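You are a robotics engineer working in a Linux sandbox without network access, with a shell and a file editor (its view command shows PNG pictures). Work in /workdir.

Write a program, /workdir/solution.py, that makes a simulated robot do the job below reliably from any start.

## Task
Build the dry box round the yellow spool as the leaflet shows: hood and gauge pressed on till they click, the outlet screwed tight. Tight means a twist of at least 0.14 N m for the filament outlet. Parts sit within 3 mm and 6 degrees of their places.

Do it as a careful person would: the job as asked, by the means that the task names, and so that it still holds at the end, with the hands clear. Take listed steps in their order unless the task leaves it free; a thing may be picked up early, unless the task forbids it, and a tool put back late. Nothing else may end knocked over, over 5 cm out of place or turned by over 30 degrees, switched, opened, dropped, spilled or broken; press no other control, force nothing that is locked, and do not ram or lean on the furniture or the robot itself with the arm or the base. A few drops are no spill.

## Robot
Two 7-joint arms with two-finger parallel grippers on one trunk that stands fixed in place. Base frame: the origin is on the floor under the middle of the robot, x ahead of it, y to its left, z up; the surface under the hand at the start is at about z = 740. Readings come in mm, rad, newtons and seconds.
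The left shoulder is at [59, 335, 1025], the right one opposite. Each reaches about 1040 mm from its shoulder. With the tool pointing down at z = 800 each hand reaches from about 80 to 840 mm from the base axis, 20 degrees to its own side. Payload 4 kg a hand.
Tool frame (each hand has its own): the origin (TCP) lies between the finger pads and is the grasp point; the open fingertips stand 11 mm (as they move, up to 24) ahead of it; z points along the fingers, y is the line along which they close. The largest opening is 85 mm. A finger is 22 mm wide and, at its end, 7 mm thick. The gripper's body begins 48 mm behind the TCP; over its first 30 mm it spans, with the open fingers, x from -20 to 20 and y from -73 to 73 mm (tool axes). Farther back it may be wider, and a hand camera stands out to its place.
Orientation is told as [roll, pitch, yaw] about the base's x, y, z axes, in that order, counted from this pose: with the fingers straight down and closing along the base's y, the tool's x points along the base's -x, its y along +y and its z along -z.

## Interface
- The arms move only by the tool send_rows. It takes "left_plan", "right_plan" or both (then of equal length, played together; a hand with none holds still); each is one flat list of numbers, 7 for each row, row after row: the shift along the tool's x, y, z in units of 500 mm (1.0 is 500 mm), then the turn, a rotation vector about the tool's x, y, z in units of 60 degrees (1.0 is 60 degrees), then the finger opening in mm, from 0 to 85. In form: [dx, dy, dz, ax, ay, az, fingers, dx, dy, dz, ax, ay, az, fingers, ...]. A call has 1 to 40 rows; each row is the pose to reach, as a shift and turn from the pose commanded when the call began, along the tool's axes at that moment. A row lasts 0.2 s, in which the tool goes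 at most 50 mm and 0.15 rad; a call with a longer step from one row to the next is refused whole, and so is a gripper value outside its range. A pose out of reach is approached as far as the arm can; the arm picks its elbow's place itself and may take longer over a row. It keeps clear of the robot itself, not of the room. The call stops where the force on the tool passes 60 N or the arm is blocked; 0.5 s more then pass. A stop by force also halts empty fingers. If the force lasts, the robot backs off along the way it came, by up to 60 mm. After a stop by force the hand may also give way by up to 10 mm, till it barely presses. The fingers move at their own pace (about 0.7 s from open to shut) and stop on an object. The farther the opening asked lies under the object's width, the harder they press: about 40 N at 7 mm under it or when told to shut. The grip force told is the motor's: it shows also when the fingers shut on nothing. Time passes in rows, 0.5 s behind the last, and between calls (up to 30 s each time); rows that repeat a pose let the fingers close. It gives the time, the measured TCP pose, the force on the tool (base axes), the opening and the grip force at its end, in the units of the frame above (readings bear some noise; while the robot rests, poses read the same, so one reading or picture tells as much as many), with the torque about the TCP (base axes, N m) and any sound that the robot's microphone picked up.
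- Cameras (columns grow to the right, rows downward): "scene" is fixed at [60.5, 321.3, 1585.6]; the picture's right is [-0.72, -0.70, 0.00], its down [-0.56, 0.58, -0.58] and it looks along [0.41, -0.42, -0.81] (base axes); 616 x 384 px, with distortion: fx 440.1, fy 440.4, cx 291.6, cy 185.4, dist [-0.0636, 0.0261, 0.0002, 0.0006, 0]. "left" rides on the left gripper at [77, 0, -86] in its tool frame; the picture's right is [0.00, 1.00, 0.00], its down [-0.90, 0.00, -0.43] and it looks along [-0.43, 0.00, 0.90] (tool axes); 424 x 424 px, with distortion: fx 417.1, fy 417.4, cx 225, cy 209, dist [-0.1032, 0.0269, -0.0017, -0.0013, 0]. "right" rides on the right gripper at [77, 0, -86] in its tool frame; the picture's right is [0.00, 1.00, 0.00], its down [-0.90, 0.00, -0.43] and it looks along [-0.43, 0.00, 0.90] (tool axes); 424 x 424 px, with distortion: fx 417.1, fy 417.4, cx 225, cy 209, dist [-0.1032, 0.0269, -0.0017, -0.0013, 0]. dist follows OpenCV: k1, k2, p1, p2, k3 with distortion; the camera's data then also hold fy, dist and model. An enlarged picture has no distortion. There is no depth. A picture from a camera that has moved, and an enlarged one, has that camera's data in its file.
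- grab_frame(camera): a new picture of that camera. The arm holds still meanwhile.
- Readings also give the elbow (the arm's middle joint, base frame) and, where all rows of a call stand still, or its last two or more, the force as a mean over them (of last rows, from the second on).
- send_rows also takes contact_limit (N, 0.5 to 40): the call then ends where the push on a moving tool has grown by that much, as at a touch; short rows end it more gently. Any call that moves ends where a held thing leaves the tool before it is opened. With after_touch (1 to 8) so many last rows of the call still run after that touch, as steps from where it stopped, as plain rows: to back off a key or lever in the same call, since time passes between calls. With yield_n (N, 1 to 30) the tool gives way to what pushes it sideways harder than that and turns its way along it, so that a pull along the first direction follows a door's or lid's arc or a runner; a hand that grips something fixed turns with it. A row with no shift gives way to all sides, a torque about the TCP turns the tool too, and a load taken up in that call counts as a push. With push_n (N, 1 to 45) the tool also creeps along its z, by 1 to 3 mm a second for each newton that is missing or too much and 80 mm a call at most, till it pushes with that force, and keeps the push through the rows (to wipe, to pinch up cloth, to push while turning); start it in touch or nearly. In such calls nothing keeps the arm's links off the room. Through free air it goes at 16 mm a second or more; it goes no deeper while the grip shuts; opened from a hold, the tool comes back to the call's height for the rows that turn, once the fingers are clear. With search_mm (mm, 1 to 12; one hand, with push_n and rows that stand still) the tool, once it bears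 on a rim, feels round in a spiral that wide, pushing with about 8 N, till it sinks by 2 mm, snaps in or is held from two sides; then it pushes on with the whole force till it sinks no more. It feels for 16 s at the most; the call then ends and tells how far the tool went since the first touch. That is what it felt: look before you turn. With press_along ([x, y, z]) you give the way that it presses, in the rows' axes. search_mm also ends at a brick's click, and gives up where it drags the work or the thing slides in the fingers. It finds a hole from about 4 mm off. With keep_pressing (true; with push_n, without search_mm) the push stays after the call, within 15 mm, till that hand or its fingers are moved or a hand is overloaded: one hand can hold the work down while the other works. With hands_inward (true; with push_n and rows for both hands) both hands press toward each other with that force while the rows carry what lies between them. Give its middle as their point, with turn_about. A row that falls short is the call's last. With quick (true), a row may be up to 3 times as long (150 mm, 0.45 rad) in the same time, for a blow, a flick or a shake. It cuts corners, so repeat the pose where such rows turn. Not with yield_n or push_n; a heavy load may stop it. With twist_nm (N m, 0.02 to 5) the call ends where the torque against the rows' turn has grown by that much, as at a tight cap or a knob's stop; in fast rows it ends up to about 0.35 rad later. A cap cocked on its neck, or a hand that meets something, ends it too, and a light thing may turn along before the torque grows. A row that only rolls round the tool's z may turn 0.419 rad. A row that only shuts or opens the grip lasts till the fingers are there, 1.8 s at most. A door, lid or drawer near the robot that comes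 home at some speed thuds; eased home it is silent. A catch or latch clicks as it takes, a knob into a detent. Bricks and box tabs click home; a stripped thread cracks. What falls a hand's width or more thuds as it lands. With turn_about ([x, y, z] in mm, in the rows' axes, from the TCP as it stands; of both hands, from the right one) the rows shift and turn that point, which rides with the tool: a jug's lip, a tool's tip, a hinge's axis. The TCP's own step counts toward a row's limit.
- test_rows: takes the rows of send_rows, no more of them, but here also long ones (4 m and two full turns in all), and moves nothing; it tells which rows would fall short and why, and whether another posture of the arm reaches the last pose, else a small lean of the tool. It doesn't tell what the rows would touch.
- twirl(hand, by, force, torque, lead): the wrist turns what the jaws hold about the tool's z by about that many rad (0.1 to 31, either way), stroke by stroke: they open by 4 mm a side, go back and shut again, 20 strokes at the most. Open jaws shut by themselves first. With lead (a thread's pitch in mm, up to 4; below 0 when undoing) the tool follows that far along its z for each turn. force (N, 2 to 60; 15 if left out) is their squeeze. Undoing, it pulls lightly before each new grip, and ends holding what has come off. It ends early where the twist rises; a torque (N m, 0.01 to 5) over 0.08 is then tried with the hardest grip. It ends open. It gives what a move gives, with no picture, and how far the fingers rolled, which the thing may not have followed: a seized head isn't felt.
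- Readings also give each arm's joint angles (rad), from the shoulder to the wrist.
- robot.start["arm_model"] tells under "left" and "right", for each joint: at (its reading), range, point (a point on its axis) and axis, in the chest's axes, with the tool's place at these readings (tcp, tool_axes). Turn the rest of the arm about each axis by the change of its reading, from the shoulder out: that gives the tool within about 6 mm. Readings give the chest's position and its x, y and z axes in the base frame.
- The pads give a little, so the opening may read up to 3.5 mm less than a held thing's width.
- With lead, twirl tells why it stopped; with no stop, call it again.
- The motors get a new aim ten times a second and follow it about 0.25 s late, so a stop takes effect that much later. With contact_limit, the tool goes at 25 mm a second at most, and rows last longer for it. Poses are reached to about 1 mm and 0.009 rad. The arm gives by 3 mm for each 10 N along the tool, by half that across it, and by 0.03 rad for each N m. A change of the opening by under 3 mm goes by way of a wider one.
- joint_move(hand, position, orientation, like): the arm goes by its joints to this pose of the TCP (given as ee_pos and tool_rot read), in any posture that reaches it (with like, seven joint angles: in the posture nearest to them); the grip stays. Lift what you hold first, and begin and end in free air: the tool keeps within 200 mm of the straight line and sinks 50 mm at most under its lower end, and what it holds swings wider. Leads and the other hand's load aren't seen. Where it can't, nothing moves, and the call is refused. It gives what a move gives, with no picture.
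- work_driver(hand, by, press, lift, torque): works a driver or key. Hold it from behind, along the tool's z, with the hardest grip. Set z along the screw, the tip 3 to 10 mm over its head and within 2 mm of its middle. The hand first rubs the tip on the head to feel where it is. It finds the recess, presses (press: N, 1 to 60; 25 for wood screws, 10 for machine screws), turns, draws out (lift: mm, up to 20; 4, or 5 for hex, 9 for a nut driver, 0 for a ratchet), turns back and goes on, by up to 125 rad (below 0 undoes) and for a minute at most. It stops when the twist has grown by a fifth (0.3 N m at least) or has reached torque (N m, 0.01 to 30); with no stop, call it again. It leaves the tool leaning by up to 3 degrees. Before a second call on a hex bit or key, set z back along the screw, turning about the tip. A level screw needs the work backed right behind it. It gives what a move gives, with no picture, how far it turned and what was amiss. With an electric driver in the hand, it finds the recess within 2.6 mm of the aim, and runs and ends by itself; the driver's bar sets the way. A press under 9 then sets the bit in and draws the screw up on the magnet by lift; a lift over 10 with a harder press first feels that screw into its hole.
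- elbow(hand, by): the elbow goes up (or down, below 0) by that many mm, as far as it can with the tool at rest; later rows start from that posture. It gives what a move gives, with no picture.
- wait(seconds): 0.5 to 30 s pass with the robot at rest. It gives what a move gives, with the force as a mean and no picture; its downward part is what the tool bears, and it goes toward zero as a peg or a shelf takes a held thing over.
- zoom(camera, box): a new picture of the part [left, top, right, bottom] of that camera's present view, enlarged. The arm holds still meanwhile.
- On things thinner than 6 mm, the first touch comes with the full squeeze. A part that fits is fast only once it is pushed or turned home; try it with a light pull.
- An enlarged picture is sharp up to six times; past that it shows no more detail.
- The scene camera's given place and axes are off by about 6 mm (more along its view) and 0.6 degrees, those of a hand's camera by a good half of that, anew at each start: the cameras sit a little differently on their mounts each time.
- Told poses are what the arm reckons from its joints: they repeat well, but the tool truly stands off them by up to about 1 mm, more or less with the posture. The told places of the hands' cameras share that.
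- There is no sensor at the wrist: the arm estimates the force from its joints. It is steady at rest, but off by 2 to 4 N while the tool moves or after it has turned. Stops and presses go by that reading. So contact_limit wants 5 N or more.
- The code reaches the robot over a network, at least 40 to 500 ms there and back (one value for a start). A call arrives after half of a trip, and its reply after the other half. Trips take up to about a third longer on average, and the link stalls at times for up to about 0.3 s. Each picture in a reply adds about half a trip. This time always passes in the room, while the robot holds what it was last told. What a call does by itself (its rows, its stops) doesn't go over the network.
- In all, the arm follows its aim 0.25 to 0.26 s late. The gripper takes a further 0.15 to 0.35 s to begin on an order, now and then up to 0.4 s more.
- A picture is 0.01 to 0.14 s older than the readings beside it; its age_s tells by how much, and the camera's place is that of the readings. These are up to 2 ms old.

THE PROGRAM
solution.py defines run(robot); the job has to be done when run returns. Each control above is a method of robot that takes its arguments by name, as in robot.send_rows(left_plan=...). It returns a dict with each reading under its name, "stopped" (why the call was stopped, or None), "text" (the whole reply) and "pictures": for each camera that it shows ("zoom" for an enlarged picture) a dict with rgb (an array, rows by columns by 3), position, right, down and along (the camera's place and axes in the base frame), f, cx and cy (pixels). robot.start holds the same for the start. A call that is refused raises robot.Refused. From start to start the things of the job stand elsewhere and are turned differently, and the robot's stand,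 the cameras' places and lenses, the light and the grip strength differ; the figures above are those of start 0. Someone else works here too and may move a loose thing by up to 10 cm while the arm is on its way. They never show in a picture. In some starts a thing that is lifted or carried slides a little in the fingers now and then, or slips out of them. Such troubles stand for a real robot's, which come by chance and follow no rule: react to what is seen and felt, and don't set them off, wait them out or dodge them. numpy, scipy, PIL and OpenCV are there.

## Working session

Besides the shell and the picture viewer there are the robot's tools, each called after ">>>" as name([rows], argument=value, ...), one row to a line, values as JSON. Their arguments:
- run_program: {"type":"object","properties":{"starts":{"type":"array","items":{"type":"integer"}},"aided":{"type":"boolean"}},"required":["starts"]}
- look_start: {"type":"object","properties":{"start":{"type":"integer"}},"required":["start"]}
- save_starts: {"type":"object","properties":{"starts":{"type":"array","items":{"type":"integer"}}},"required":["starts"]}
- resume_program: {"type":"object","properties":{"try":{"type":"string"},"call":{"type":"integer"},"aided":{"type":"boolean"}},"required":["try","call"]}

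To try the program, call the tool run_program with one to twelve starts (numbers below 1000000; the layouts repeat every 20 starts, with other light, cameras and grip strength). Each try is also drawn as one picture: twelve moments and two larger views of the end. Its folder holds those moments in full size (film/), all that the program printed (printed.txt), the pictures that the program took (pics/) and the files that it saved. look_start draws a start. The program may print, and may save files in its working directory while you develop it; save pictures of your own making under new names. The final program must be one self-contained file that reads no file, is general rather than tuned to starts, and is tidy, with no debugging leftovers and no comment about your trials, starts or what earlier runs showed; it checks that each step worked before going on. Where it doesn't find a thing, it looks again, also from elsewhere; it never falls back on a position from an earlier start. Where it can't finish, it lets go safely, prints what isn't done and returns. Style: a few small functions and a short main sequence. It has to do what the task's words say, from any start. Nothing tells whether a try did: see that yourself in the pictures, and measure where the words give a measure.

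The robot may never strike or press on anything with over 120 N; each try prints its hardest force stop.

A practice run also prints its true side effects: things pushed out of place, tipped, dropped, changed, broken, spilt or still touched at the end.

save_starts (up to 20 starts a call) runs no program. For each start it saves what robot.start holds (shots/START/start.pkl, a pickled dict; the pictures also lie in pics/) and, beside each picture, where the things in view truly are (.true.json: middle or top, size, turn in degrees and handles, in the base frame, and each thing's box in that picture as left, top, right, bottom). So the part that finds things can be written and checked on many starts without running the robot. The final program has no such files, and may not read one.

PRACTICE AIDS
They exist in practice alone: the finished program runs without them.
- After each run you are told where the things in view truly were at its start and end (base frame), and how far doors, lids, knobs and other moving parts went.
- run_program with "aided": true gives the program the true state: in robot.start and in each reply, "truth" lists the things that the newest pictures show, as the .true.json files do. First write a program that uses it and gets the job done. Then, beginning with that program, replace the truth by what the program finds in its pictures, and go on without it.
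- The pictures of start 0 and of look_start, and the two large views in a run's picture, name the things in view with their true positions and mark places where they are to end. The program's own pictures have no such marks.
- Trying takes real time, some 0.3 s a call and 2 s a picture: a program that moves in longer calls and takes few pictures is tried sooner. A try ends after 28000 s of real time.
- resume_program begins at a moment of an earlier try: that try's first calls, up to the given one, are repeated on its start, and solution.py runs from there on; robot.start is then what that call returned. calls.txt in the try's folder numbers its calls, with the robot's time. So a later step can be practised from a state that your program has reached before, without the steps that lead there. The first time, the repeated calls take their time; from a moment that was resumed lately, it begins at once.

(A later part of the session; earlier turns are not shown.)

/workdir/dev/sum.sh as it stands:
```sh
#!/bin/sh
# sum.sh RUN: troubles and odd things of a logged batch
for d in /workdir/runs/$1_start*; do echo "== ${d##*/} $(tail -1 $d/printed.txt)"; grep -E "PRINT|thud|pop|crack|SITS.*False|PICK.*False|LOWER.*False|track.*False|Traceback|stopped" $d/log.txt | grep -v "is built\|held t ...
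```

>>> run_program(starts=[112,113,114,115,116,117,118,119,123,125,128,131], aided=true)

```text
start 112: the program ran to its end; ended at 604 s after 298 calls; force stops 0; side effects: none; picture: runs/052_start112/film.png
truly, at the start (base frame, mm): dry box base middle [571.0, -3.0, 760.0], turned -6.0 degrees; spool roller middle [374.0, -5.0, 753.0], turned -63.0 degrees; spool roller middle [385.0, 132.0, 753.0], turned -63.0 degrees; desiccant pod middle [386.0, -188.0, 749.0], turned 145.0 degrees; small filament spool middle [596.0, 201.0, 817.0], turned -20.0 degrees; dry box hood middle [585.0, -231.0, 840.0], turned -156.0 degrees; humidity gauge middle [361.0, -299.0, 749.0], turned -4.0 degrees; filament outlet middle [530.0, -90.0, 754.0], turned 154.0 degrees; spool chock middle [596.0, 201.0, 753.0], turned -20.0 degrees; outlet stand middle [375.0, -80.0, 747.0], turned -90.0 degrees; red plug middle [375.0, -474.0, 746.0], turned 90.0 degrees; dry box leaflet middle [820.0, 5.0, 873.0], turned -93.0 degrees
truly, at the end (base frame, mm): dry box base middle [570.0, -3.0, 760.0], turned -6.0 degrees; spool roller middle [528.0, 1.0, 774.0], turned -6.0 degrees; spool roller middle [612.0, -7.0, 774.0], turned 174.0 degrees; small filament spool middle [570.0, -3.0, 841.0], turned -6.0 degrees; dry box hood middle [570.0, -3.0, 850.0], turned 174.0 degrees; humidity gauge middle [620.0, -9.0, 931.0], turned 21.0 degrees; filament outlet middle [516.0, 3.0, 936.0], turned -83.0 degrees; red plug middle [375.0, -526.0, 746.0], turned 90.0 degrees; red plug middle [375.0, -474.0, 746.0], turned 90.0 degrees; red motor lead middle [499.0, -500.0, 743.0]; green plug middle [359.0, -669.0, 746.0], turned 0.0 degrees; green plug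 middle [411.0, -669.0, 746.0], turned 0.0 degrees; stepper driver unit middle [510.0, -765.0, 757.0], turned -90.0 degrees
Trouble with the outlet: the fingers missed it
The dry box is built.
real 827 pics 76

start 113: the program ran to its end; ended at 592 s after 281 calls; force stops 0; side effects: none; picture: runs/052_start113/film.png
truly, at the start (base frame, mm): dry box base middle [566.0, -167.0, 760.0], turned 108.0 degrees; spool roller middle [396.0, 124.0, 753.0], turned -96.0 degrees; spool roller middle [304.0, 148.0, 753.0], turned -78.0 degrees; desiccant pod middle [423.0, -121.0, 749.0], turned -58.0 degrees; small filament spool middle [592.0, 143.0, 817.0], turned -15.0 degrees; dry box hood middle [438.0, -376.0, 840.0], turned -82.0 degrees; humidity gauge middle [534.0, -2.0, 749.0], turned 35.0 degrees; filament outlet middle [344.0, 61.0, 754.0], turned 13.0 degrees; outlet stand middle [325.0, -80.0, 747.0], turned -90.0 degrees; spool chock middle [592.0, 143.0, 753.0], turned -15.0 degrees; red plug middle [325.0, -526.0, 746.0], turned 90.0 degrees
truly, at the end (base frame, mm): dry box base middle [567.0, -167.0, 760.0], turned 107.0 degrees; spool roller middle [580.0, -208.0, 774.0], turned 107.0 degrees; spool roller middle [555.0, -127.0, 774.0], turned -73.0 degrees; small filament spool middle [567.0, -168.0, 841.0], turned -73.0 degrees; dry box hood middle [567.0, -167.0, 850.0], turned -73.0 degrees; humidity gauge middle [552.0, -120.0, 931.0], turned 47.0 degrees; filament outlet middle [583.0, -219.0, 936.0], turned 66.0 degrees; red plug middle [325.0, -526.0, 746.0], turned 90.0 degrees; red plug middle [325.0, -474.0, 746.0], turned 90.0 degrees; red motor lead middle [449.0, -500.0, 743.0]; green plug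 middle [361.0, -670.0, 746.0], turned 0.0 degrees; green plug middle [309.0, -670.0, 746.0], turned 0.0 degrees; stepper driver unit middle [460.0, -765.0, 757.0], turned -90.0 degrees
The dry box is built.
real 763 pics 71

start 114: the program ran to its end; ended at 456 s after 201 calls; force stops 0; side effects: db spool on the floor; picture: runs/052_start114/film.png
truly, at the start (base frame, mm): dry box base middle [488.0, 110.0, 760.0], turned 26.0 degrees; spool roller middle [332.0, 149.0, 753.0], turned -92.0 degrees; spool roller middle [330.0, 306.0, 753.0], turned -55.0 degrees; desiccant pod middle [357.0, -187.0, 749.0], turned -103.0 degrees; small filament spool middle [469.0, 266.0, 817.0], turned 1.0 degrees; dry box hood middle [498.0, -174.0, 840.0], turned 2.0 degrees; humidity gauge middle [559.0, -16.0, 749.0], turned 48.0 degrees; filament outlet middle [438.0, -289.0, 754.0], turned -118.0 degrees; outlet stand middle [325.0, 20.0, 747.0], turned -90.0 degrees; spool chock middle [469.0, 266.0, 753.0], turned 1.0 degrees
truly, at the end (base frame, mm): dry box base middle [488.0, 110.0, 760.0], turned 26.0 degrees; spool roller middle [451.0, 91.0, 774.0], turned -154.0 degrees; spool roller middle [526.0, 128.0, 774.0], turned 26.0 degrees; desiccant pod middle [489.0, 109.0, 759.0], turned -5.0 degrees; small filament spool middle [-342.0, 844.0, 70.0], turned 12.0 degrees; dry box hood middle [498.0, -174.0, 840.0], turned 2.0 degrees; humidity gauge middle [559.0, -16.0, 749.0], turned 48.0 degrees; filament outlet middle [438.0, -289.0, 754.0], turned -118.0 degrees; green plug middle [361.0, -569.0, 746.0], turned 0.0 degrees; green plug middle [309.0, -569.0, 746.0], turned 0.0 degrees; red plug middle [325.0, -426.0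, 746.0], turned 90.0 degrees; stepper driver unit middle [460.0, -665.0, 757.0], turned -90.0 degrees; red motor lead middle [449.0, -400.0, 743.0]; red plug middle [325.0, -374.0, 746.0], turned 90.0 degrees; green motor lead middle [335.0, -694.0, 743.0]; motor test rig middle [560.0, -665.0, 776.0], turned -90.0 degrees
Trouble with the roller: stopped in row 8 (left hand): the held thing left the tool
Trouble with the spool: stopped in row 7 (left hand): the held thing left the tool
Not done: the spool is nowhere to be seen. Still to fit: spool, hood, gauge, outlet
real 526 pics 69

start 115: the program ran to its end; ended at 686 s after 304 calls; force stops 0; side effects: none; picture: runs/052_start115/film.png
truly, at the start (base frame, mm): dry box base middle [537.0, 40.0, 760.0], turned 112.0 degrees; spool roller middle [356.0, 100.0, 753.0], turned -58.0 degrees; spool roller middle [399.0, 280.0, 753.0], turned -102.0 degrees; desiccant pod middle [504.0, -132.0, 749.0], turned -75.0 degrees; small filament spool middle [518.0, 247.0, 817.0], turned -49.0 degrees; dry box hood middle [619.0, -237.0, 840.0], turned 18.0 degrees; humidity gauge middle [354.0, -202.0, 749.0], turned 137.0 degrees; filament outlet middle [574.0, -97.0, 754.0], turned 65.0 degrees; spool chock middle [518.0, 247.0, 753.0], turned -49.0 degrees; outlet stand middle [375.0, -30.0, 747.0], turned -90.0 degrees
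truly, at the end (base frame, mm): dry box base middle [537.0, 40.0, 760.0], turned 112.0 degrees; spool roller middle [553.0, 1.0, 774.0], turned -68.0 degrees; spool roller middle [521.0, 79.0, 774.0], turned 112.0 degrees; desiccant pod middle [537.0, 41.0, 759.0], turned -97.0 degrees; small filament spool middle [537.0, 40.0, 842.0], turned -68.0 degrees; dry box hood middle [537.0, 40.0, 850.0], turned 112.0 degrees; humidity gauge middle [556.0, -6.0, 931.0], turned 148.0 degrees; filament outlet middle [517.0, 90.0, 936.0], turned -6.0 degrees; red plug middle [375.0, -476.0, 746.0], turned 90.0 degrees; red plug middle [375.0, -424.0, 746.0], turned 90.0 degrees; green plug middle [359.0, -619.0, 746.0], turned 0.0 degrees; green plug middle [411.0, -619.0, 746.0], turned 0.0 degrees; red motor lead middle [499.0, -450.0, 743.0]; stepper driver unit middle [510.0, -715.0, 757.0], turned -90.0 degrees; green motor lead middle [385.0, -744.0, 743.0]
Trouble with the spool: it slid in the fingers
The dry box is built.
real 874 pics 76

start 116: the program ran to its end; ended at 616 s after 313 calls; force stops 0; side effects: none; picture: runs/052_start116/film.png
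truly, at the start (base frame, mm): dry box base middle [419.0, 11.0, 760.0], turned 94.0 degrees; spool roller middle [308.0, 105.0, 753.0], turned -61.0 degrees; spool roller middle [375.0, 176.0, 753.0], turned -92.0 degrees; desiccant pod middle [275.0, -4.0, 749.0], turned -97.0 degrees; small filament spool middle [544.0, 128.0, 817.0], turned -53.0 degrees; dry box hood middle [425.0, -327.0, 840.0], turned -87.0 degrees; humidity gauge middle [367.0, -157.0, 749.0], turned -109.0 degrees; filament outlet middle [240.0, -166.0, 754.0], turned 44.0 degrees; spool chock middle [544.0, 128.0, 753.0], turned -53.0 degrees; outlet stand middle [275.0, -80.0, 747.0], turned -90.0 degrees; dry box leaflet middle [771.0, -2.0, 873.0], turned -91.0 degrees
truly, at the end (base frame, mm): dry box base middle [419.0, 11.0, 760.0], turned 94.0 degrees; spool roller middle [417.0, 53.0, 774.0], turned 94.0 degrees; spool roller middle [423.0, -31.0, 774.0], turned -86.0 degrees; desiccant pod middle [420.0, 11.0, 759.0], turned -137.0 degrees; small filament spool middle [420.0, 11.0, 842.0], turned -86.0 degrees; dry box hood middle [419.0, 11.0, 850.0], turned -86.0 degrees; humidity gauge middle [416.0, 61.0, 931.0], turned -111.0 degrees; filament outlet middle [423.0, -43.0, 936.0], turned -160.0 degrees; red motor lead middle [399.0, -500.0, 743.0]; red plug middle [275.0, -526.0, 746.0], turned 90.0 degrees; red plug middle [275.0, -474.0, 746.0], turned 90.0 degrees; green plug middle [311.0, -669.0, 746.0], turned 0.0 degrees; green plug middle [259.0, -669.0, 746.0], turned 0.0 degrees; stepper driver unit middle [410.0, -765.0, 757.0], turned -90.0 degrees; motor test rig middle [510.0, -765.0, 776.0], turned -90.0 degrees
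Trouble with the roller: the fingers missed it
The dry box is built.
real 848 pics 76

start 117: the program ran to its end; ended at 574 s after 279 calls; force stops 0; side effects: none; picture: runs/052_start117/film.png
truly, at the start (base frame, mm): dry box base middle [666.0, -148.0, 760.0], turned -92.0 degrees; spool roller middle [388.0, 95.0, 753.0], turned -97.0 degrees; spool roller middle [355.0, 168.0, 753.0], turned -108.0 degrees; desiccant pod middle [367.0, -282.0, 749.0], turned -23.0 degrees; small filament spool middle [520.0, 187.0, 817.0], turned -5.0 degrees; dry box hood middle [522.0, -278.0, 840.0], turned -74.0 degrees; humidity gauge middle [544.0, -98.0, 749.0], turned -167.0 degrees; filament outlet middle [580.0, 37.0, 754.0], turned -153.0 degrees; spool chock middle [520.0, 187.0, 753.0], turned -5.0 degrees; outlet stand middle [375.0, -80.0, 747.0], turned -90.0 degrees; red plug middle [375.0, -474.0, 746.0], turned 90.0 degrees; red motor lead middle [499.0, -500.0, 743.0]; red plug middle [375.0, -526.0, 746.0], turned 90.0 degrees
truly, at the end (base frame, mm): dry box base middle [666.0, -149.0, 760.0], turned -92.0 degrees; spool roller middle [665.0, -191.0, 774.0], turned 88.0 degrees; spool roller middle [668.0, -106.0, 774.0], turned 88.0 degrees; small filament spool middle [667.0, -149.0, 841.0], turned -92.0 degrees; dry box hood middle [666.0, -149.0, 850.0], turned -92.0 degrees; humidity gauge middle [668.0, -99.0, 931.0], turned 173.0 degrees; filament outlet middle [665.0, -203.0, 936.0], turned -148.0 degrees; red plug middle [375.0, -526.0, 746.0], turned 90.0 degrees; red plug middle [375.0, -474.0, 746.0], turned 90.0 degrees; red motor lead middle [499.0, -500.0, 743.0]; green plug middle [359.0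, -670.0, 746.0], turned 0.0 degrees; green plug middle [411.0, -670.0, 746.0], turned 0.0 degrees; stepper driver unit middle [510.0, -765.0, 757.0], turned -90.0 degrees
The dry box is built.
real 793 pics 72

start 118: the program ran to its end; ended at 336 s after 213 calls; force stops 0; side effects: none; picture: runs/052_start118/film.png
truly, at the start (base frame, mm): dry box base middle [469.0, 27.0, 760.0], turned 112.0 degrees; spool roller middle [341.0, 119.0, 753.0], turned -91.0 degrees; spool roller middle [346.0, 216.0, 753.0], turned -104.0 degrees; desiccant pod middle [303.0, 51.0, 749.0], turned 126.0 degrees; small filament spool middle [538.0, 198.0, 817.0], turned -31.0 degrees; dry box hood middle [382.0, -320.0, 840.0], turned -75.0 degrees; humidity gauge middle [353.0, -173.0, 749.0], turned 137.0 degrees; filament outlet middle [581.0, -30.0, 754.0], turned -165.0 degrees; spool chock middle [538.0, 198.0, 753.0], turned -31.0 degrees; dry box leaflet middle [750.0, -48.0, 873.0], turned -92.0 degrees; outlet stand middle [325.0, -80.0, 747.0], turned -90.0 degrees
truly, at the end (base frame, mm): dry box base middle [469.0, 27.0, 760.0], turned 112.0 degrees; spool roller middle [485.0, -12.0, 774.0], turned -68.0 degrees; spool roller middle [454.0, 67.0, 774.0], turned 112.0 degrees; desiccant pod middle [470.0, 27.0, 759.0], turned 86.0 degrees; small filament spool middle [469.0, 27.0, 842.0], turned -68.0 degrees; dry box hood middle [366.0, -290.0, 840.0], turned -72.0 degrees; humidity gauge middle [353.0, -173.0, 749.0], turned 137.0 degrees; filament outlet middle [581.0, -30.0, 754.0], turned -165.0 degrees
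Trouble with the roller: stopped in row 1 (left hand): the held thing left the tool
Trouble with the hood: stopped in row 9 (right hand): the held thing left the tool
Trouble with the hood: it found no way there; nothing moved
Trouble with the hood: it found no way there; nothing moved
Trouble with the hood: it found no way there; nothing moved
Trouble with the hood: it found no way there; nothing moved
Trouble with the hood: it found no way there; nothing moved
Trouble with the hood: it found no way there; nothing moved
Not done: the hood could not be fitted. Still to fit: hood, gauge, outlet
Trouble in clearing the hands: it found no way there; nothing moved
Trouble in clearing the hands: it found no way there; nothing moved
Trouble in clearing the hands: it found no way there; nothing moved
real 439 pics 62

start 119: the program ran to its end; ended at 666 s after 286 calls; force stops 0; side effects: none; picture: runs/052_start119/film.png
truly, at the start (base frame, mm): dry box base middle [560.0, -30.0, 760.0], turned -77.0 degrees; spool roller middle [269.0, 106.0, 753.0], turned -86.0 degrees; spool roller middle [287.0, 222.0, 753.0], turned -86.0 degrees; desiccant pod middle [267.0, -231.0, 749.0], turned -83.0 degrees; small filament spool middle [425.0, 141.0, 817.0], turned -31.0 degrees; dry box hood middle [398.0, -23.0, 840.0], turned -54.0 degrees; humidity gauge middle [398.0, -263.0, 749.0], turned -87.0 degrees; filament outlet middle [475.0, -193.0, 754.0], turned 14.0 degrees; spool chock middle [425.0, 141.0, 753.0], turned -31.0 degrees; dry box leaflet middle [741.0, 3.0, 873.0], turned -88.0 degrees; outlet stand middle [275.0, -80.0, 747.0], turned -90.0 degrees; red motor lead middle [399.0, -500.0, 743.0]; red plug middle [275.0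, -474.0, 746.0], turned 90.0 degrees
truly, at the end (base frame, mm): dry box base middle [560.0, -30.0, 760.0], turned -77.0 degrees; small filament spool middle [560.0, -30.0, 842.0], turned -77.0 degrees; dry box hood middle [560.0, -30.0, 850.0], turned -77.0 degrees; humidity gauge middle [549.0, 19.0, 931.0], turned -54.0 degrees; filament outlet middle [573.0, -82.0, 936.0], turned 76.0 degrees; red motor lead middle [399.0, -500.0, 743.0]; red plug middle [275.0, -526.0, 746.0], turned 90.0 degrees; red plug middle [275.0, -474.0, 746.0], turned 90.0 degrees; green plug middle [311.0, -669.0, 746.0], turned 0.0 degrees; green plug middle [259.0, -669.0, 746.0], turned 0.0 degrees; stepper driver unit middle [410.0, -765.0, 757.0], turned -90.0 degrees; motor test rig middle [510.0, -765.0, 776.0], turned -90.0 degrees
The dry box is built.
real 838 pics 74

start 123: the program ran to its end; ended at 723 s after 289 calls; force stops 0; side effects: none; picture: runs/052_start123/film.png
truly, at the start (base frame, mm): dry box base middle [605.0, -83.0, 760.0], turned -78.0 degrees; spool roller middle [357.0, 205.0, 753.0], turned -128.0 degrees; spool roller middle [454.0, 196.0, 753.0], turned -100.0 degrees; desiccant pod middle [501.0, 112.0, 749.0], turned 90.0 degrees; small filament spool middle [554.0, 290.0, 817.0], turned -6.0 degrees; dry box hood middle [484.0, -151.0, 840.0], turned 87.0 degrees; humidity gauge middle [362.0, -163.0, 749.0], turned -130.0 degrees; filament outlet middle [440.0, 316.0, 754.0], turned -119.0 degrees; outlet stand middle [375.0, 20.0, 747.0], turned -90.0 degrees; spool chock middle [554.0, 290.0, 753.0], turned -6.0 degrees; dry box leaflet middle [828.0, -31.0, 873.0], turned -101.0 degrees
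truly, at the end (base frame, mm): dry box base middle [605.0, -82.0, 760.0], turned -78.0 degrees; spool roller middle [613.0, -124.0, 774.0], turned -78.0 degrees; spool roller middle [596.0, -41.0, 774.0], turned -78.0 degrees; desiccant pod middle [605.0, -82.0, 759.0], turned -48.0 degrees; small filament spool middle [605.0, -82.0, 842.0], turned -78.0 degrees; dry box hood middle [605.0, -82.0, 850.0], turned 102.0 degrees; humidity gauge middle [615.0, -131.0, 931.0], turned -134.0 degrees; filament outlet middle [594.0, -29.0, 936.0], turned -14.0 degrees; green plug middle [359.0, -570.0, 746.0], turned 0.0 degrees; green plug middle [411.0, -570.0, 746.0], turned 0.0 degrees; red plug middle [375.0, -426.0, 746.0], turned 90.0 degrees; stepper driver unit middle [510.0, -665.0, 757.0], turned -90.0 degrees; red motor lead middle [499.0, -400.0, 743.0]; green motor lead middle [385.0, -694.0, 743.0]; motor test rig middle [610.0, -665.0, 776.0], turned -90.0 degrees
The dry box is built.
real 903 pics 73

start 125: the program ran to its end; ended at 592 s after 294 calls; force stops 0; side effects: none; picture: runs/052_start125/film.png
truly, at the start (base frame, mm): dry box base middle [588.0, -30.0, 760.0], turned 81.0 degrees; spool roller middle [355.0, 73.0, 753.0], turned -125.0 degrees; spool roller middle [469.0, 128.0, 753.0], turned -65.0 degrees; desiccant pod middle [451.0, 36.0, 749.0], turned -152.0 degrees; small filament spool middle [578.0, 248.0, 817.0], turned -30.0 degrees; dry box hood middle [640.0, -319.0, 840.0], turned 114.0 degrees; humidity gauge middle [362.0, -270.0, 749.0], turned 61.0 degrees; filament outlet middle [434.0, -300.0, 754.0], turned 166.0 degrees; red motor lead middle [449.0, -450.0, 743.0]; red plug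 middle [325.0, -424.0, 746.0], turned 90.0 degrees; spool chock middle [578.0, 248.0, 753.0], turned -30.0 degrees; outlet stand middle [325.0, -30.0, 747.0], turned -90.0 degrees; red plug middle [325.0, -476.0, 746.0], turned 90.0 degrees
truly, at the end (base frame, mm): dry box base middle [588.0, -30.0, 760.0], turned 81.0 degrees; spool roller middle [595.0, 12.0, 774.0], turned -99.0 degrees; spool roller middle [582.0, -72.0, 774.0], turned -99.0 degrees; desiccant pod middle [589.0, -29.0, 759.0], turned -114.0 degrees; small filament spool middle [589.0, -30.0, 842.0], turned -99.0 degrees; dry box hood middle [588.0, -30.0, 850.0], turned -99.0 degrees; humidity gauge middle [596.0, 20.0, 931.0], turned 94.0 degrees; filament outlet middle [580.0, -83.0, 936.0], turned -78.0 degrees; red plug middle [325.0, -476.0, 746.0], turned 90.0 degrees; green plug middle [361.0, -619.0, 746.0], turned 0.0 degrees; red motor lead middle [449.0, -450.0, 743.0]; red plug middle [325.0, -424.0, 746.0], turned 90.0 degrees; green plug middle [309.0, -619.0, 746.0], turned 0.0 degrees; stepper driver unit middle [460.0, -715.0, 757.0], turned -90.0 degrees; green motor lead middle [335.0, -744.0, 743.0]; motor test rig middle [560.0, -715.0, 776.0], turned -90.0 degrees
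The dry box is built.
real 808 pics 76

start 128: the program ran to its end; ended at 610 s after 312 calls; force stops 0; side effects: none; picture: runs/052_start128/film.png
truly, at the start (base frame, mm): dry box base middle [588.0, 0.0, 760.0], turned -73.0 degrees; spool roller middle [413.0, 34.0, 753.0], turned -61.0 degrees; spool roller middle [499.0, 266.0, 753.0], turned -111.0 degrees; desiccant pod middle [466.0, -138.0, 749.0], turned 128.0 degrees; small filament spool middle [613.0, 246.0, 817.0], turned -48.0 degrees; dry box hood middle [637.0, -293.0, 840.0], turned 16.0 degrees; humidity gauge middle [611.0, -167.0, 749.0], turned 130.0 degrees; filament outlet middle [717.0, 140.0, 754.0], turned -129.0 degrees; outlet stand middle [425.0, -30.0, 747.0], turned -90.0 degrees; spool chock middle [613.0, 246.0, 753.0], turned -48.0 degrees; red plug middle [425.0, -424.0, 746.0], turned 90.0 degrees; red motor lead middle [549.0, -450.0, 743.0]; dry box leaflet middle [887.0, -10.0, 873.0], turned -91.0 degrees
truly, at the end (base frame, mm): dry box base middle [589.0, 0.0, 760.0], turned -74.0 degrees; spool roller middle [577.0, 40.0, 774.0], turned -74.0 degrees; spool roller middle [601.0, -41.0, 774.0], turned 106.0 degrees; desiccant pod middle [589.0, 0.0, 759.0], turned 144.0 degrees; small filament spool middle [588.0, 0.0, 842.0], turned -74.0 degrees; dry box hood middle [589.0, 0.0, 850.0], turned 107.0 degrees; humidity gauge middle [603.0, -48.0, 931.0], turned 143.0 degrees; filament outlet middle [573.0, 51.0, 936.0], turned -35.0 degrees; red plug middle [425.0, -476.0, 746.0], turned 90.0 degrees; green plug middle [409.0, -619.0, 746.0], turned 0.0 degrees; red plug middle [425.0, -424.0, 746.0], turned 90.0 degrees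; green plug middle [461.0, -619.0, 746.0], turned 0.0 degrees; red motor lead middle [549.0, -450.0, 743.0]; green motor lead middle [435.0, -744.0, 743.0]; stepper driver unit middle [560.0, -715.0, 757.0], turned -90.0 degrees
Trouble with the gauge: the fingers missed it
The dry box is built.
real 798 pics 75

start 131: the program ran to its end; ended at 620 s after 286 calls; force stops 0; side effects: none; picture: runs/052_start131/film.png
truly, at the start (base frame, mm): dry box base middle [541.0, 90.0, 760.0], turned 140.0 degrees; spool roller middle [312.0, 90.0, 753.0], turned -105.0 degrees; spool roller middle [318.0, 288.0, 753.0], turned -122.0 degrees; desiccant pod middle [361.0, -93.0, 749.0], turned 147.0 degrees; small filament spool middle [483.0, 300.0, 817.0], turned -34.0 degrees; dry box hood middle [328.0, -242.0, 840.0], turned 88.0 degrees; humidity gauge middle [557.0, -144.0, 749.0], turned -168.0 degrees; filament outlet middle [296.0, -55.0, 754.0], turned -139.0 degrees; spool chock middle [483.0, 300.0, 753.0], turned -34.0 degrees; outlet stand middle [325.0, 20.0, 747.0], turned -90.0 degrees; dry box leaflet middle [775.0, 98.0, 873.0], turned -93.0 degrees
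truly, at the end (base frame, mm): dry box base middle [541.0, 90.0, 760.0], turned 140.0 degrees; small filament spool middle [541.0, 90.0, 842.0], turned -40.0 degrees; dry box hood middle [541.0, 90.0, 850.0], turned 140.0 degrees; filament outlet middle [499.0, 124.0, 936.0], turned -5.0 degrees; green plug middle [361.0, -569.0, 746.0], turned 0.0 degrees; green plug middle [309.0, -569.0, 746.0], turned 0.0 degrees; red plug middle [325.0, -426.0, 746.0], turned 90.0 degrees; stepper driver unit middle [460.0, -665.0, 757.0], turned -90.0 degrees; red motor lead middle [449.0, -400.0, 743.0]; red plug middle [325.0, -374.0, 746.0], turned 90.0 degrees; green motor lead middle [335.0, -694.0, 743.0]; motor test rig middle [560.0, -665.0, 776.0], turned -90.0 degrees; spool chock middle [483.0, 301.0, 753.0], turned -34.0 degrees
The dry box is built.
real 795 pics 73
```

```bash
cd /workdir; dev/sum.sh 052 | grep -v "found no way"; grep -A14 "PICK spool" runs/052_start114/log.txt | cut -c1-200; awk '$1>=156 && $1<=172' runs/052_start114/joints.txt | cut -c1-150
```

```text
== 052_start112 real 827 pics 76
 225  366.2 PICK outlet right [531. -96. 773.] twist 1.38 lean 0.3 cost 155 False
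 228  374.1 PRINT Trouble with the outlet: the fingers missed it
 289  569.2        twirl ['fingers rolled: 0.733', 'stopped: the twist at the wrist rose to the torque asked for'] [516.1, 2.9, 961.7]
 295  594.1        twirl ['fingers rolled: 0.0', 'stopped: the twist at the wrist rose to the torque asked for'] [516.8, 3.3, 961.5]
== 052_start113 real 763 pics 71
 160  261.2    track base False 0.17 [ 565 -168  760] yaw 108 tilt 0 ERR [-1.   1.3 -0.3] -0.2 truetilt 0
 274  563.6        twirl ['fingers rolled: 0.733', 'stopped: the twist at the wrist rose to the torque asked for'] [582.6, -218.2, 961.7]
 278  583.1        twirl ['fingers rolled: 0.0', 'stopped: the twist at the wrist rose to the torque asked for'] [583.2, -218.2, 961.8]
== 052_start114 real 526 pics 69
 115  245.0 PRINT Trouble with the roller: stopped in row 8 (left hand): the held thing left the tool
 168  347.2 PRINT Trouble with the spool: stopped in row 7 (left hand): the held thing left the tool
 171  361.6        send_rows ['heard: thud'] [425.4, 450.7, 1241.8]
 200  445.9 PRINT Not done: the spool is nowhere to be seen. Still to fit: spool, hood, gauge, outlet
== 052_start115 real 874 pics 76
 152  278.9 PRINT Trouble with the spool: it slid in the fingers
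 297  653.7        twirl ['fingers rolled: 0.733', 'stopped: the twist at the wrist rose to the torque asked for'] [516.9, 89.7, 961.9]
 301  674.2        twirl ['fingers rolled: 0.0', 'stopped: the twist at the wrist rose to the torque asked for'] [517.2, 89.7, 962.1]
== 052_start116 real 848 pics 76
  79  111.5 PRINT Trouble with the roller: the fingers missed it
 265  412.5        send_rows ['heard: pop'] [422.8, -43.1, 957.9]
 291  552.3        twirl ['fingers rolled: 0.716', 'stopped: the twist at the wrist rose to the torque asked for'] [422.9, -42.5, 962.0]
 297  578.3        twirl ['fingers rolled: 0.0', 'stopped: the twist at the wrist rose to the torque asked for'] [423.2, -43.1, 961.5]
== 052_start117 real 793 pics 72
 270  539.8        twirl ['fingers rolled: 0.716', 'stopped: the twist at the wrist rose to the torque asked for'] [665.2, -203.1, 961.3]
 276  565.4        twirl ['fingers rolled: 0.0', 'stopped: the twist at the wrist rose to the torque asked for'] [665.2, -203.0, 961.7]
== 052_start118 real 439 pics 62
  82  125.2 PRINT Trouble with the roller: stopped in row 1 (left hand): the held thing left the tool
 195  319.5 PRINT Trouble with the hood: stopped in row 9 (right hand): the held thing left the tool
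 201  331.2 PRINT Not done: the hood could not be fitted. Still to fit: hood, gauge, outlet
== 052_start119 real 838 pics 74
 279  636.0        twirl ['fingers rolled: 0.716', 'stopped: the twist at the wrist rose to the torque asked for'] [572.8, -82.8, 961.8]
 283  656.3        twirl ['fingers rolled: 0.0', 'stopped: the twist at the wrist rose to the torque asked for'] [572.4, -81.9, 961.8]
== 052_start123 real 903 pics 73
 280  683.7        twirl ['fingers rolled: 0.733', 'stopped: the twist at the wrist rose to the torque asked for'] [593.8, -29.0, 961.9]
 286  711.5        twirl ['fingers rolled: 0.0', 'stopped: the twist at the wrist rose to the torque asked for'] [594.6, -30.1, 961.1]
== 052_start125 real 808 pics 76
 285  557.8        twirl ['fingers rolled: 0.733', 'stopped: the twist at the wrist rose to the torque asked for'] [579.5, -82.9, 962.1]
 291  582.7        twirl ['fingers rolled: 0.0', 'stopped: the twist at the wrist rose to the torque asked for'] [579.3, -82.2, 961.7]
== 052_start128 real 798 pics 75
 202  322.1 PRINT Trouble with the gauge: the fingers missed it
 265  419.5        send_rows ['heard: pop'] [572.2, 51.1, 958.9]
 291  560.3        twirl ['fingers rolled: 0.716', 'stopped: the twist at the wrist rose to the torque asked for'] [573.0, 51.1, 962.1]
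 297  584.6        twirl ['fingers rolled: 0.0', 'stopped: the twist at the wrist rose to the torque asked for'] [573.3, 51.2, 961.0]
== 052_start131 real 795 pics 73
 279  591.5        twirl ['fingers rolled: 0.716', 'stopped: the twist at the wrist rose to the torque asked for'] [499.5, 124.3, 961.0]
 283  611.3        twirl ['fingers rolled: 0.0', 'stopped: the twist at the wrist rose to the torque asked for'] [499.4, 124.2, 962.0]
 162  334.3 PICK spool left [469. 266. 875.] twist 3.31 lean 0.0 cost 2 True
 167  343.4    grip 0.49 [   0.6   -0.  -128.2] lean [0. 0.] w 44.0  [-0.1 -0.   0.7] -0.3 truetilt 90
 168  347.2        send_rows ['stopped in row 7 (left hand): the held thing left the tool; the commanded pose is now the measured one'] [465.6, 241.9, 909.1]
 168  347.2 PRINT Trouble with the spool: stopped in row 7 (left hand): the held thing left the tool
 170  360.3        joint_move ['heard: thud', 'stopped (left hand): the held thing left the tool; the commanded pose is now the measured one'] [425.1, 451.0, 1242.2]
 171  361.6        send_rows ['heard: thud'] [425.4, 450.7, 1241.8]
 176  369.8    examine spool 0.08 [426 450 817] yaw 121 tilt 0 ERR [ 685.9 -412.2  747. ] -71.4 truetilt 90
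 200  445.9 PRINT Not done: the spool is nowhere to be seen. Still to fit: spool, hood, gauge, outlet
156 send_ l [526 128 872] [0.0, 0.0, 2.03] q [0.41, 0.64, 0.0, 1.55, -0.0, 0.96, 0.71] w 85.2 F [-2.7, 1.0, -2.3]
159 send_ l [ 498  266 1028] [0.0, -0.0, -3.13] q [0.35, 0.34, 0.29, 1.51, -0.1, 1.31, -0.05] w 85.2 F [-1.4, 2.3, -3.8]
161 send_ l [469 266 940] [-0.0, -0.0, -3.13] q [0.36, 0.36, 0.27, 1.78, -0.11, 1.01, -0.05] w 85.2 F [-4.2, 2.0, -2.5]
163 send_ l [469 266 899] [-0.0, -0.0, -3.13] q [0.34, 0.43, 0.26, 1.84, -0.13, 0.89, -0.04] w 61.2 F [-3.9, 1.3, -1.9]
164 send_ l [469 266 875] [0.0, 0.0, -3.13] q [0.33, 0.46, 0.24, 1.88, -0.15, 0.81, -0.02] w 61.2 F [0.6, -0.2, 0.3]
165 send_ l [469 266 875] [0.0, 0.0, -3.13] q [0.33, 0.46, 0.24, 1.88, -0.15, 0.81, -0.02] w 44.0 F [0.6, -0.7, 0.0]
166 send_ l [468 266 891] [0.0, 0.0, -3.13] q [0.33, 0.43, 0.25, 1.87, -0.14, 0.86, -0.03] w 44.0 F [1.8, 0.4, -3.8]
168 send_ l [466 242 909] [0.0, 0.0, -3.0] q [0.42, 0.41, 0.28, 1.84, -0.13, 0.91, -0.22] w 3.2 F [1.8, -1.0, 1.3]
169 send_ l [ 465  242 1240] [0.0, 0.0, -3.0] q [0.38, 0.3, 0.29, 0.88, -0.09, 1.97, -0.28] w 2.8 F [-0.1, 0.8, -3.6]
170 joint l [ 425  451 1242] [-0.0, 0.01, 2.1] q [-0.23, 0.22, 0.15, 0.98, -0.04, 1.95, 1.4] w 0.0 F [1.3, -0.5, -2.6]
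171 send_ l [ 425  451 1242] [-0.0, 0.01, 2.1] q [-0.23, 0.22, 0.15, 0.98, -0.04, 1.95, 1.4] w 0.0 F [1.2, 0.7, -2.2]
172 send_ l [ 425  451 1242] [-0.0, 0.01, 2.1] q [-0.23, 0.22, 0.15, 0.98, -0.04, 1.95, 1.4] w 14.0 F [1.1, 0.9, -2.0]
```

View /workdir/runs/052_start114/film.png

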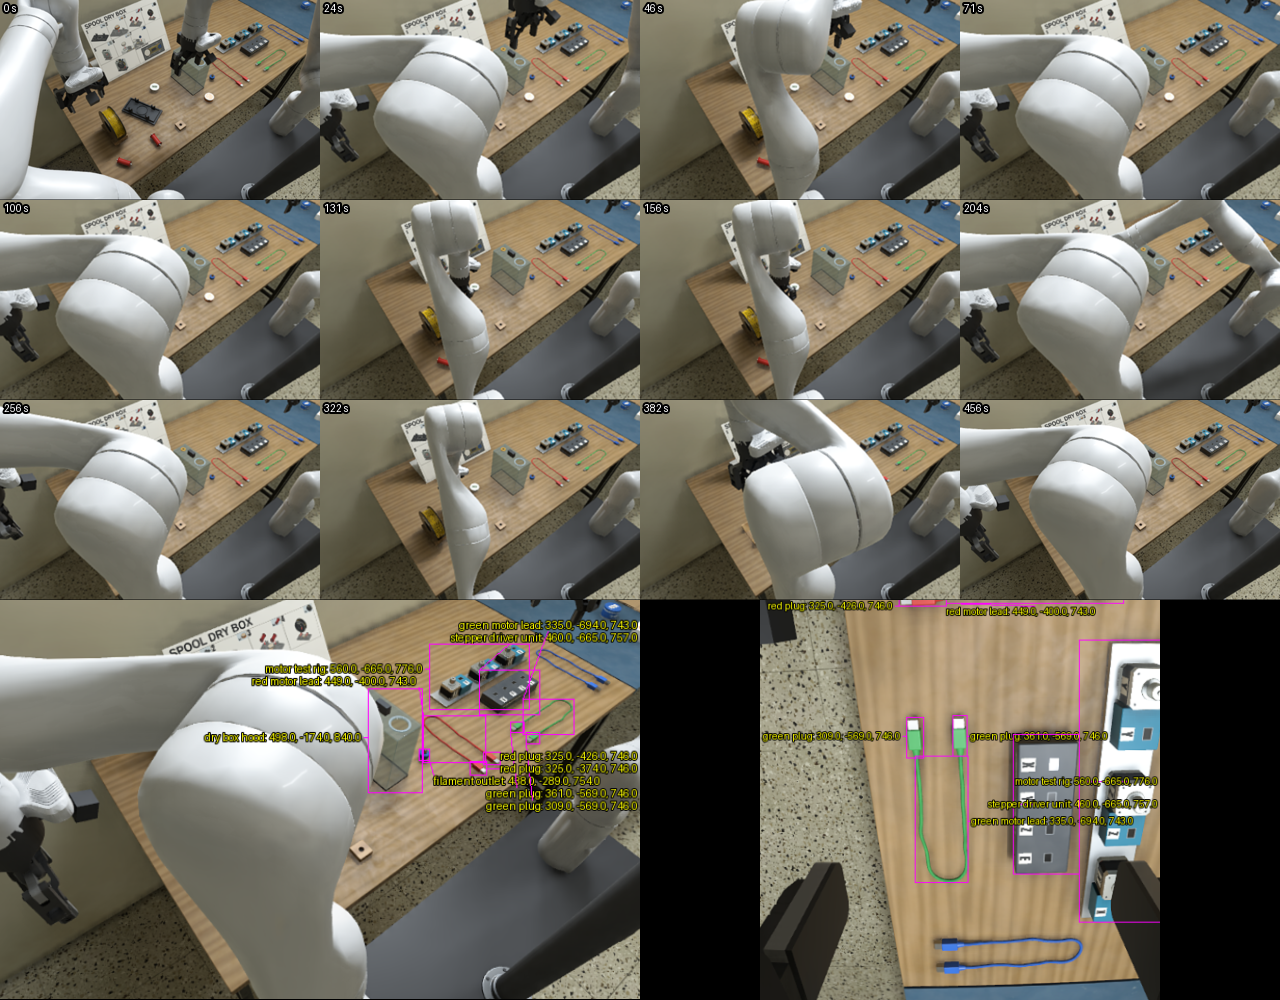

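```bash
cd /workdir; for s in 116 128; do grep -A40 "PICK outlet" runs/052_start$s/log.txt | cut -c1-190 | grep -v "fingers rolled: 1.4"; awk '$1>=258 && $1<=270 || $1>=299' runs/052_start$s/joints.txt | cut -c1-45,90-150; done
```

```text
 244  379.7 PICK outlet left [ 240. -166.  772.] twist 1.0 lean 0.0 cost 4 True
 249  386.4    grip 0.88 [  0.   -0.  -31.8] lean [0. 0.] w 25.5  [0.9 0.2 0.3]  truetilt 1
 251  394.3    grip 0.89 [ -0.1  -0.  -31.6] lean [0. 0.] w 25.5  [-0.1  0.4 -0.5]  truetilt 1
 252  394.3    track hood True 0.45 [419  11 850] yaw -86 tilt 0 ERR [-0.2 -0.4  0. ] -0.5 truetilt 0
 254  396.0    grip 0.92 [ -0.2  -0.  -31.5] lean [0. 0.] w 25.5  [-0.2  0.3  0.1]  truetilt 1
 264  409.4   LOWER outlet True proud -0.3 F 0.69 lag [-0.4 -0.2  3.9] stretch 573
 265  412.5        send_rows ['heard: pop'] [422.8, -43.1, 957.9]
 291  552.3        twirl ['fingers rolled: 0.716', 'stopped: the twist at the wrist rose to the torque asked for'] [422.9, -42.5, 962.0]
 293  559.0        twirl ['fingers rolled: 0.105'] [422.3, -43.2, 961.9]
 295  565.4        twirl ['fingers rolled: 0.105'] [422.8, -42.2, 961.1]
 297  578.3        twirl ['fingers rolled: 0.0', 'stopped: the twist at the wrist rose to the torque asked for'] [423.2, -43.1, 961.5]
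 302  595.1    track hood True 0.54 [420  11 850] yaw -87 tilt 0 ERR [ 0.7 -0.4  0. ] -0.6 truetilt 0
 310  606.6        send_rows ['heard: snap'] [420.3, 6.8, 974.0]
 310  606.6   LOWER hood True proud -0.5 F 2.12 lag [0.1 0.1 2.1] stretch 555
 312  609.5 PRINT The dry box is built.
258 send_ l [423 -43 964] [-0.0, 0.0, 2.42] q w 25.5 F [0.3, -5.3, -6.0]
259 send_ l [422 -43 961] [-0.0, 0.0, 2.42] q w 25.5 F [-0.6, -4.0, -7.4]
260 send_ l [423 -43 960] [-0.0, 0.0, 2.42] q w 25.5 F [0.5, -4.2, -7.5]
261 send_ l [423 -43 959] [-0.0, 0.0, 2.42] q w 25.5 F [0.1, -3.5, -6.7]
262 send_ l [422 -43 958] [-0.0, 0.0, 2.42] q w 25.5 F [0.9, -3.9, -3.9]
263 send_ l [422 -43 958] [-0.0, 0.0, 2.42] q w 25.5 F [-0.2, -3.3, -2.5]
264 send_ l [422 -43 958] [-0.0, 0.0, 2.42] q w 25.5 F [-0.9, -2.7, 0.8]
265 send_ l [423 -43 958] [-0.0, -0.0, 0.85]  w 25.5 F [1.0, -2.1, 4.1]
266 send_ l [423 -43 958] [-0.0, -0.0, 0.85]  w 25.5 F [1.9, -2.6, -0.3]
267 send_ l [422 -43 957] [0.0, 0.0, 0.85] q  36.3 F [0.2, -2.4, -3.2]
268 send_ l [422 -42 962] [0.0, -0.0, 2.37] q] w 38.4 F [-0.7, -5.3, -7.2]
269 twirl l [423 -43 962] [0.0, 0.0, 0.91] q w 38.4 F [-1.1, -3.6, -3.1]
270 send_ l [423 -42 961] [0.0, 0.0, 2.37] q  w 38.4 F [1.3, -4.4, -6.8]
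299 send_ l [ 422  -43 1042] [0.0, 0.0, 2.31]05] w 85.2 F [0.6, -4.0, -7.2]
300 send_ l [ 380  520 1100] [0.0, 0.0, 1.6]  w 85.2 F [1.1, -2.9, -5.2]
301 send_ r [ 418    7 1034] [-0.0, 0.0, 0.06 w 85.2 F [-4.1, 1.6, -3.7]
303 send_ r [ 418    7 1033] [-0.0, 0.0, 0.06 w 0.0 F [-3.9, 1.1, -3.9]
304 send_ r [420   6 987] [-0.0, 0.0, 0.06] qw 0.0 F [-1.5, 3.3, -5.0]
305 send_ r [420   7 984] [0.01, -0.0, 0.05] ] w 0.0 F [-4.6, 4.1, -3.8]
306 send_ r [420   7 982] [0.01, -0.0, 0.05] ] w 0.0 F [-3.8, 2.3, -1.4]
307 send_ r [420   7 980] [0.01, -0.0, 0.05] ] w 0.0 F [-2.6, 2.3, -1.6]
308 send_ r [420   7 977] [0.01, -0.0, 0.05] ] w 0.0 F [-2.6, 3.5, -2.1]
309 send_ r [420   7 975] [0.01, -0.0, 0.05] ] w 0.0 F [-2.6, 2.7, -3.1]
310 send_ r [420   7 974] [0.01, -0.0, 0.05] ] w 0.0 F [-3.5, 1.2, 2.5]
311 send_ r [ 420    7 1017] [0.01, -0.0, 0.028] w 0.0 F [-2.7, 2.4, -4.3]
312 send_ r [ 420    7 1052] [0.0, -0.0, 0.058] w 85.2 F [-3.8, 1.7, -3.6]
313 send_ r [ 381 -520 1101] [0.0, -0.01, -1..1] w 85.2 F [-0.6, 2.2, -1.1]
 244  387.1 PICK outlet left [716. 139. 772.] twist 1.38 lean 0.0 cost 38 True
 249  394.0    grip 0.69 [  0.5   0.  -33.6] lean [ 0. -0.] w 25.7  [-0.3  0.2 -1.2]  truetilt 1
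 251  400.8    grip 0.85 [  0.6   0.  -33.6] lean [ 0. -0.] w 25.7  [ 0.8  0.1 -1.3]  truetilt 0
 252  400.8    track hood True 0.62 [588   0 850] yaw 106 tilt 0 ERR [0.1 0.5 0. ] 0.1 truetilt 0
 254  403.1    grip 0.87 [  0.6   0.  -33.7] lean [ 0. -0.] w 25.7  [ 0.8 -0.2 -1.2]  truetilt 0
 264  416.3   LOWER outlet True proud -1.2 F 7.37 lag [-0.2  0.8  3. ] stretch 633
 265  419.5        send_rows ['heard: pop'] [572.2, 51.1, 958.9]
 291  560.3        twirl ['fingers rolled: 0.716', 'stopped: the twist at the wrist rose to the torque asked for'] [573.0, 51.1, 962.1]
 293  566.3        twirl ['fingers rolled: 0.105'] [572.6, 51.7, 961.2]
 295  572.1        twirl ['fingers rolled: 0.105'] [572.4, 51.7, 961.9]
 297  584.6        twirl ['fingers rolled: 0.0', 'stopped: the twist at the wrist rose to the torque asked for'] [573.3, 51.2, 961.0]
 301  589.8    track hood True 0.65 [588   0 850] yaw 107 tilt 0 ERR [ 1.   0.4 -0. ] -0.3 truetilt 0
 309  601.0        send_rows ['heard: snap'] [587.3, 3.8, 973.0]
 309  601.0   LOWER hood True proud -1.5 F 4.6 lag [0.1 0.1 1.1] stretch 672
 311  603.2 PRINT The dry box is built.
258 send_ l [573  51 965] [-0.0, -0.0, 2.64]  25.7 F [-0.3, 0.1, 2.3]
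259 send_ l [573  51 964] [-0.0, -0.0, 2.64]  25.7 F [-0.8, 1.4, 2.6]
260 send_ l [573  51 963] [-0.0, -0.0, 2.64]  25.7 F [0.7, 0.3, 1.6]
261 send_ l [574  51 961] [-0.0, -0.0, 2.64] 25.7 F [0.1, 2.0, 2.0]
262 send_ l [573  52 960] [0.0, -0.0, 2.64] q 25.7 F [1.3, 2.8, 2.0]
263 send_ l [573  52 960] [0.0, 0.0, 2.64] q 5.7 F [3.1, 3.8, 4.7]
264 send_ l [573  52 960] [0.0, 0.0, 2.64] q 5.7 F [3.5, 3.6, 7.4]
265 send_ l [572  51 959] [0.0, 0.0, 1.07] q w 25.7 F [1.3, 1.0, 5.4]
266 send_ l [573  51 959] [0.0, 0.0, 1.06] q w 25.7 F [0.4, 0.8, 2.7]
267 send_ l [573  51 958] [-0.0, 0.0, 1.06] q w 36.3 F [0.3, 0.8, 2.2]
268 send_ l [573  51 962] [0.0, 0.0, 2.58] q w 38.4 F [0.4, -0.1, 1.1]
269 twirl l [573  51 962] [-0.01, 0.0, 1.14]  w 38.4 F [-0.7, 1.3, 2.0]
270 send_ l [572  52 962] [0.0, 0.0, 2.58] q w 38.4 F [0.1, 0.4, 2.6]
299 send_ l [ 573   51 1042] [0.0, 0.0, 2.51] w 84.9 F [0.7, 0.9, 2.7]
300 send_ l [ 587    4 1034] [0.0, 0.0, 1.85]7] w 84.9 F [0.0, 0.7, 2.1]
302 send_ l [ 587    4 1034] [0.0, 0.0, 1.85]7] w 0.0 F [-0.3, -0.1, 2.1]
303 send_ l [587   4 988] [0.0, -0.0, 1.86] qw 0.0 F [1.1, 0.6, 2.2]
304 send_ l [587   4 984] [0.0, -0.0, 1.86] q w 0.0 F [1.4, 1.0, 1.9]
305 send_ l [587   4 982] [0.0, -0.0, 1.86] q w 0.0 F [-0.7, 1.0, 1.6]
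306 send_ l [587   4 980] [0.0, -0.0, 1.86] q w 0.0 F [1.6, 1.1, 2.9]
307 send_ l [587   4 977] [0.0, -0.0, 1.86] qw 0.0 F [0.7, 0.9, 2.9]
308 send_ l [587   4 975] [0.0, -0.0, 1.86] q w 0.0 F [1.9, 1.0, 1.7]
309 send_ l [587   4 973] [0.0, -0.0, 1.86] q w 0.0 F [1.0, 0.5, 5.0]
310 send_ l [ 587    4 1017] [0.0, -0.0, 1.866] w 0.0 F [0.2, 0.7, 2.4]
311 send_ l [ 587    4 1052] [0.0, 0.0, 1.86]7] w 73.5 F [-0.5, -0.4, 1.6]
312 send_ l [ 379  519 1101] [-0.0, 0.0, 1.6]8] w 85.2 F [0.1, 0.5, 1.0]
```

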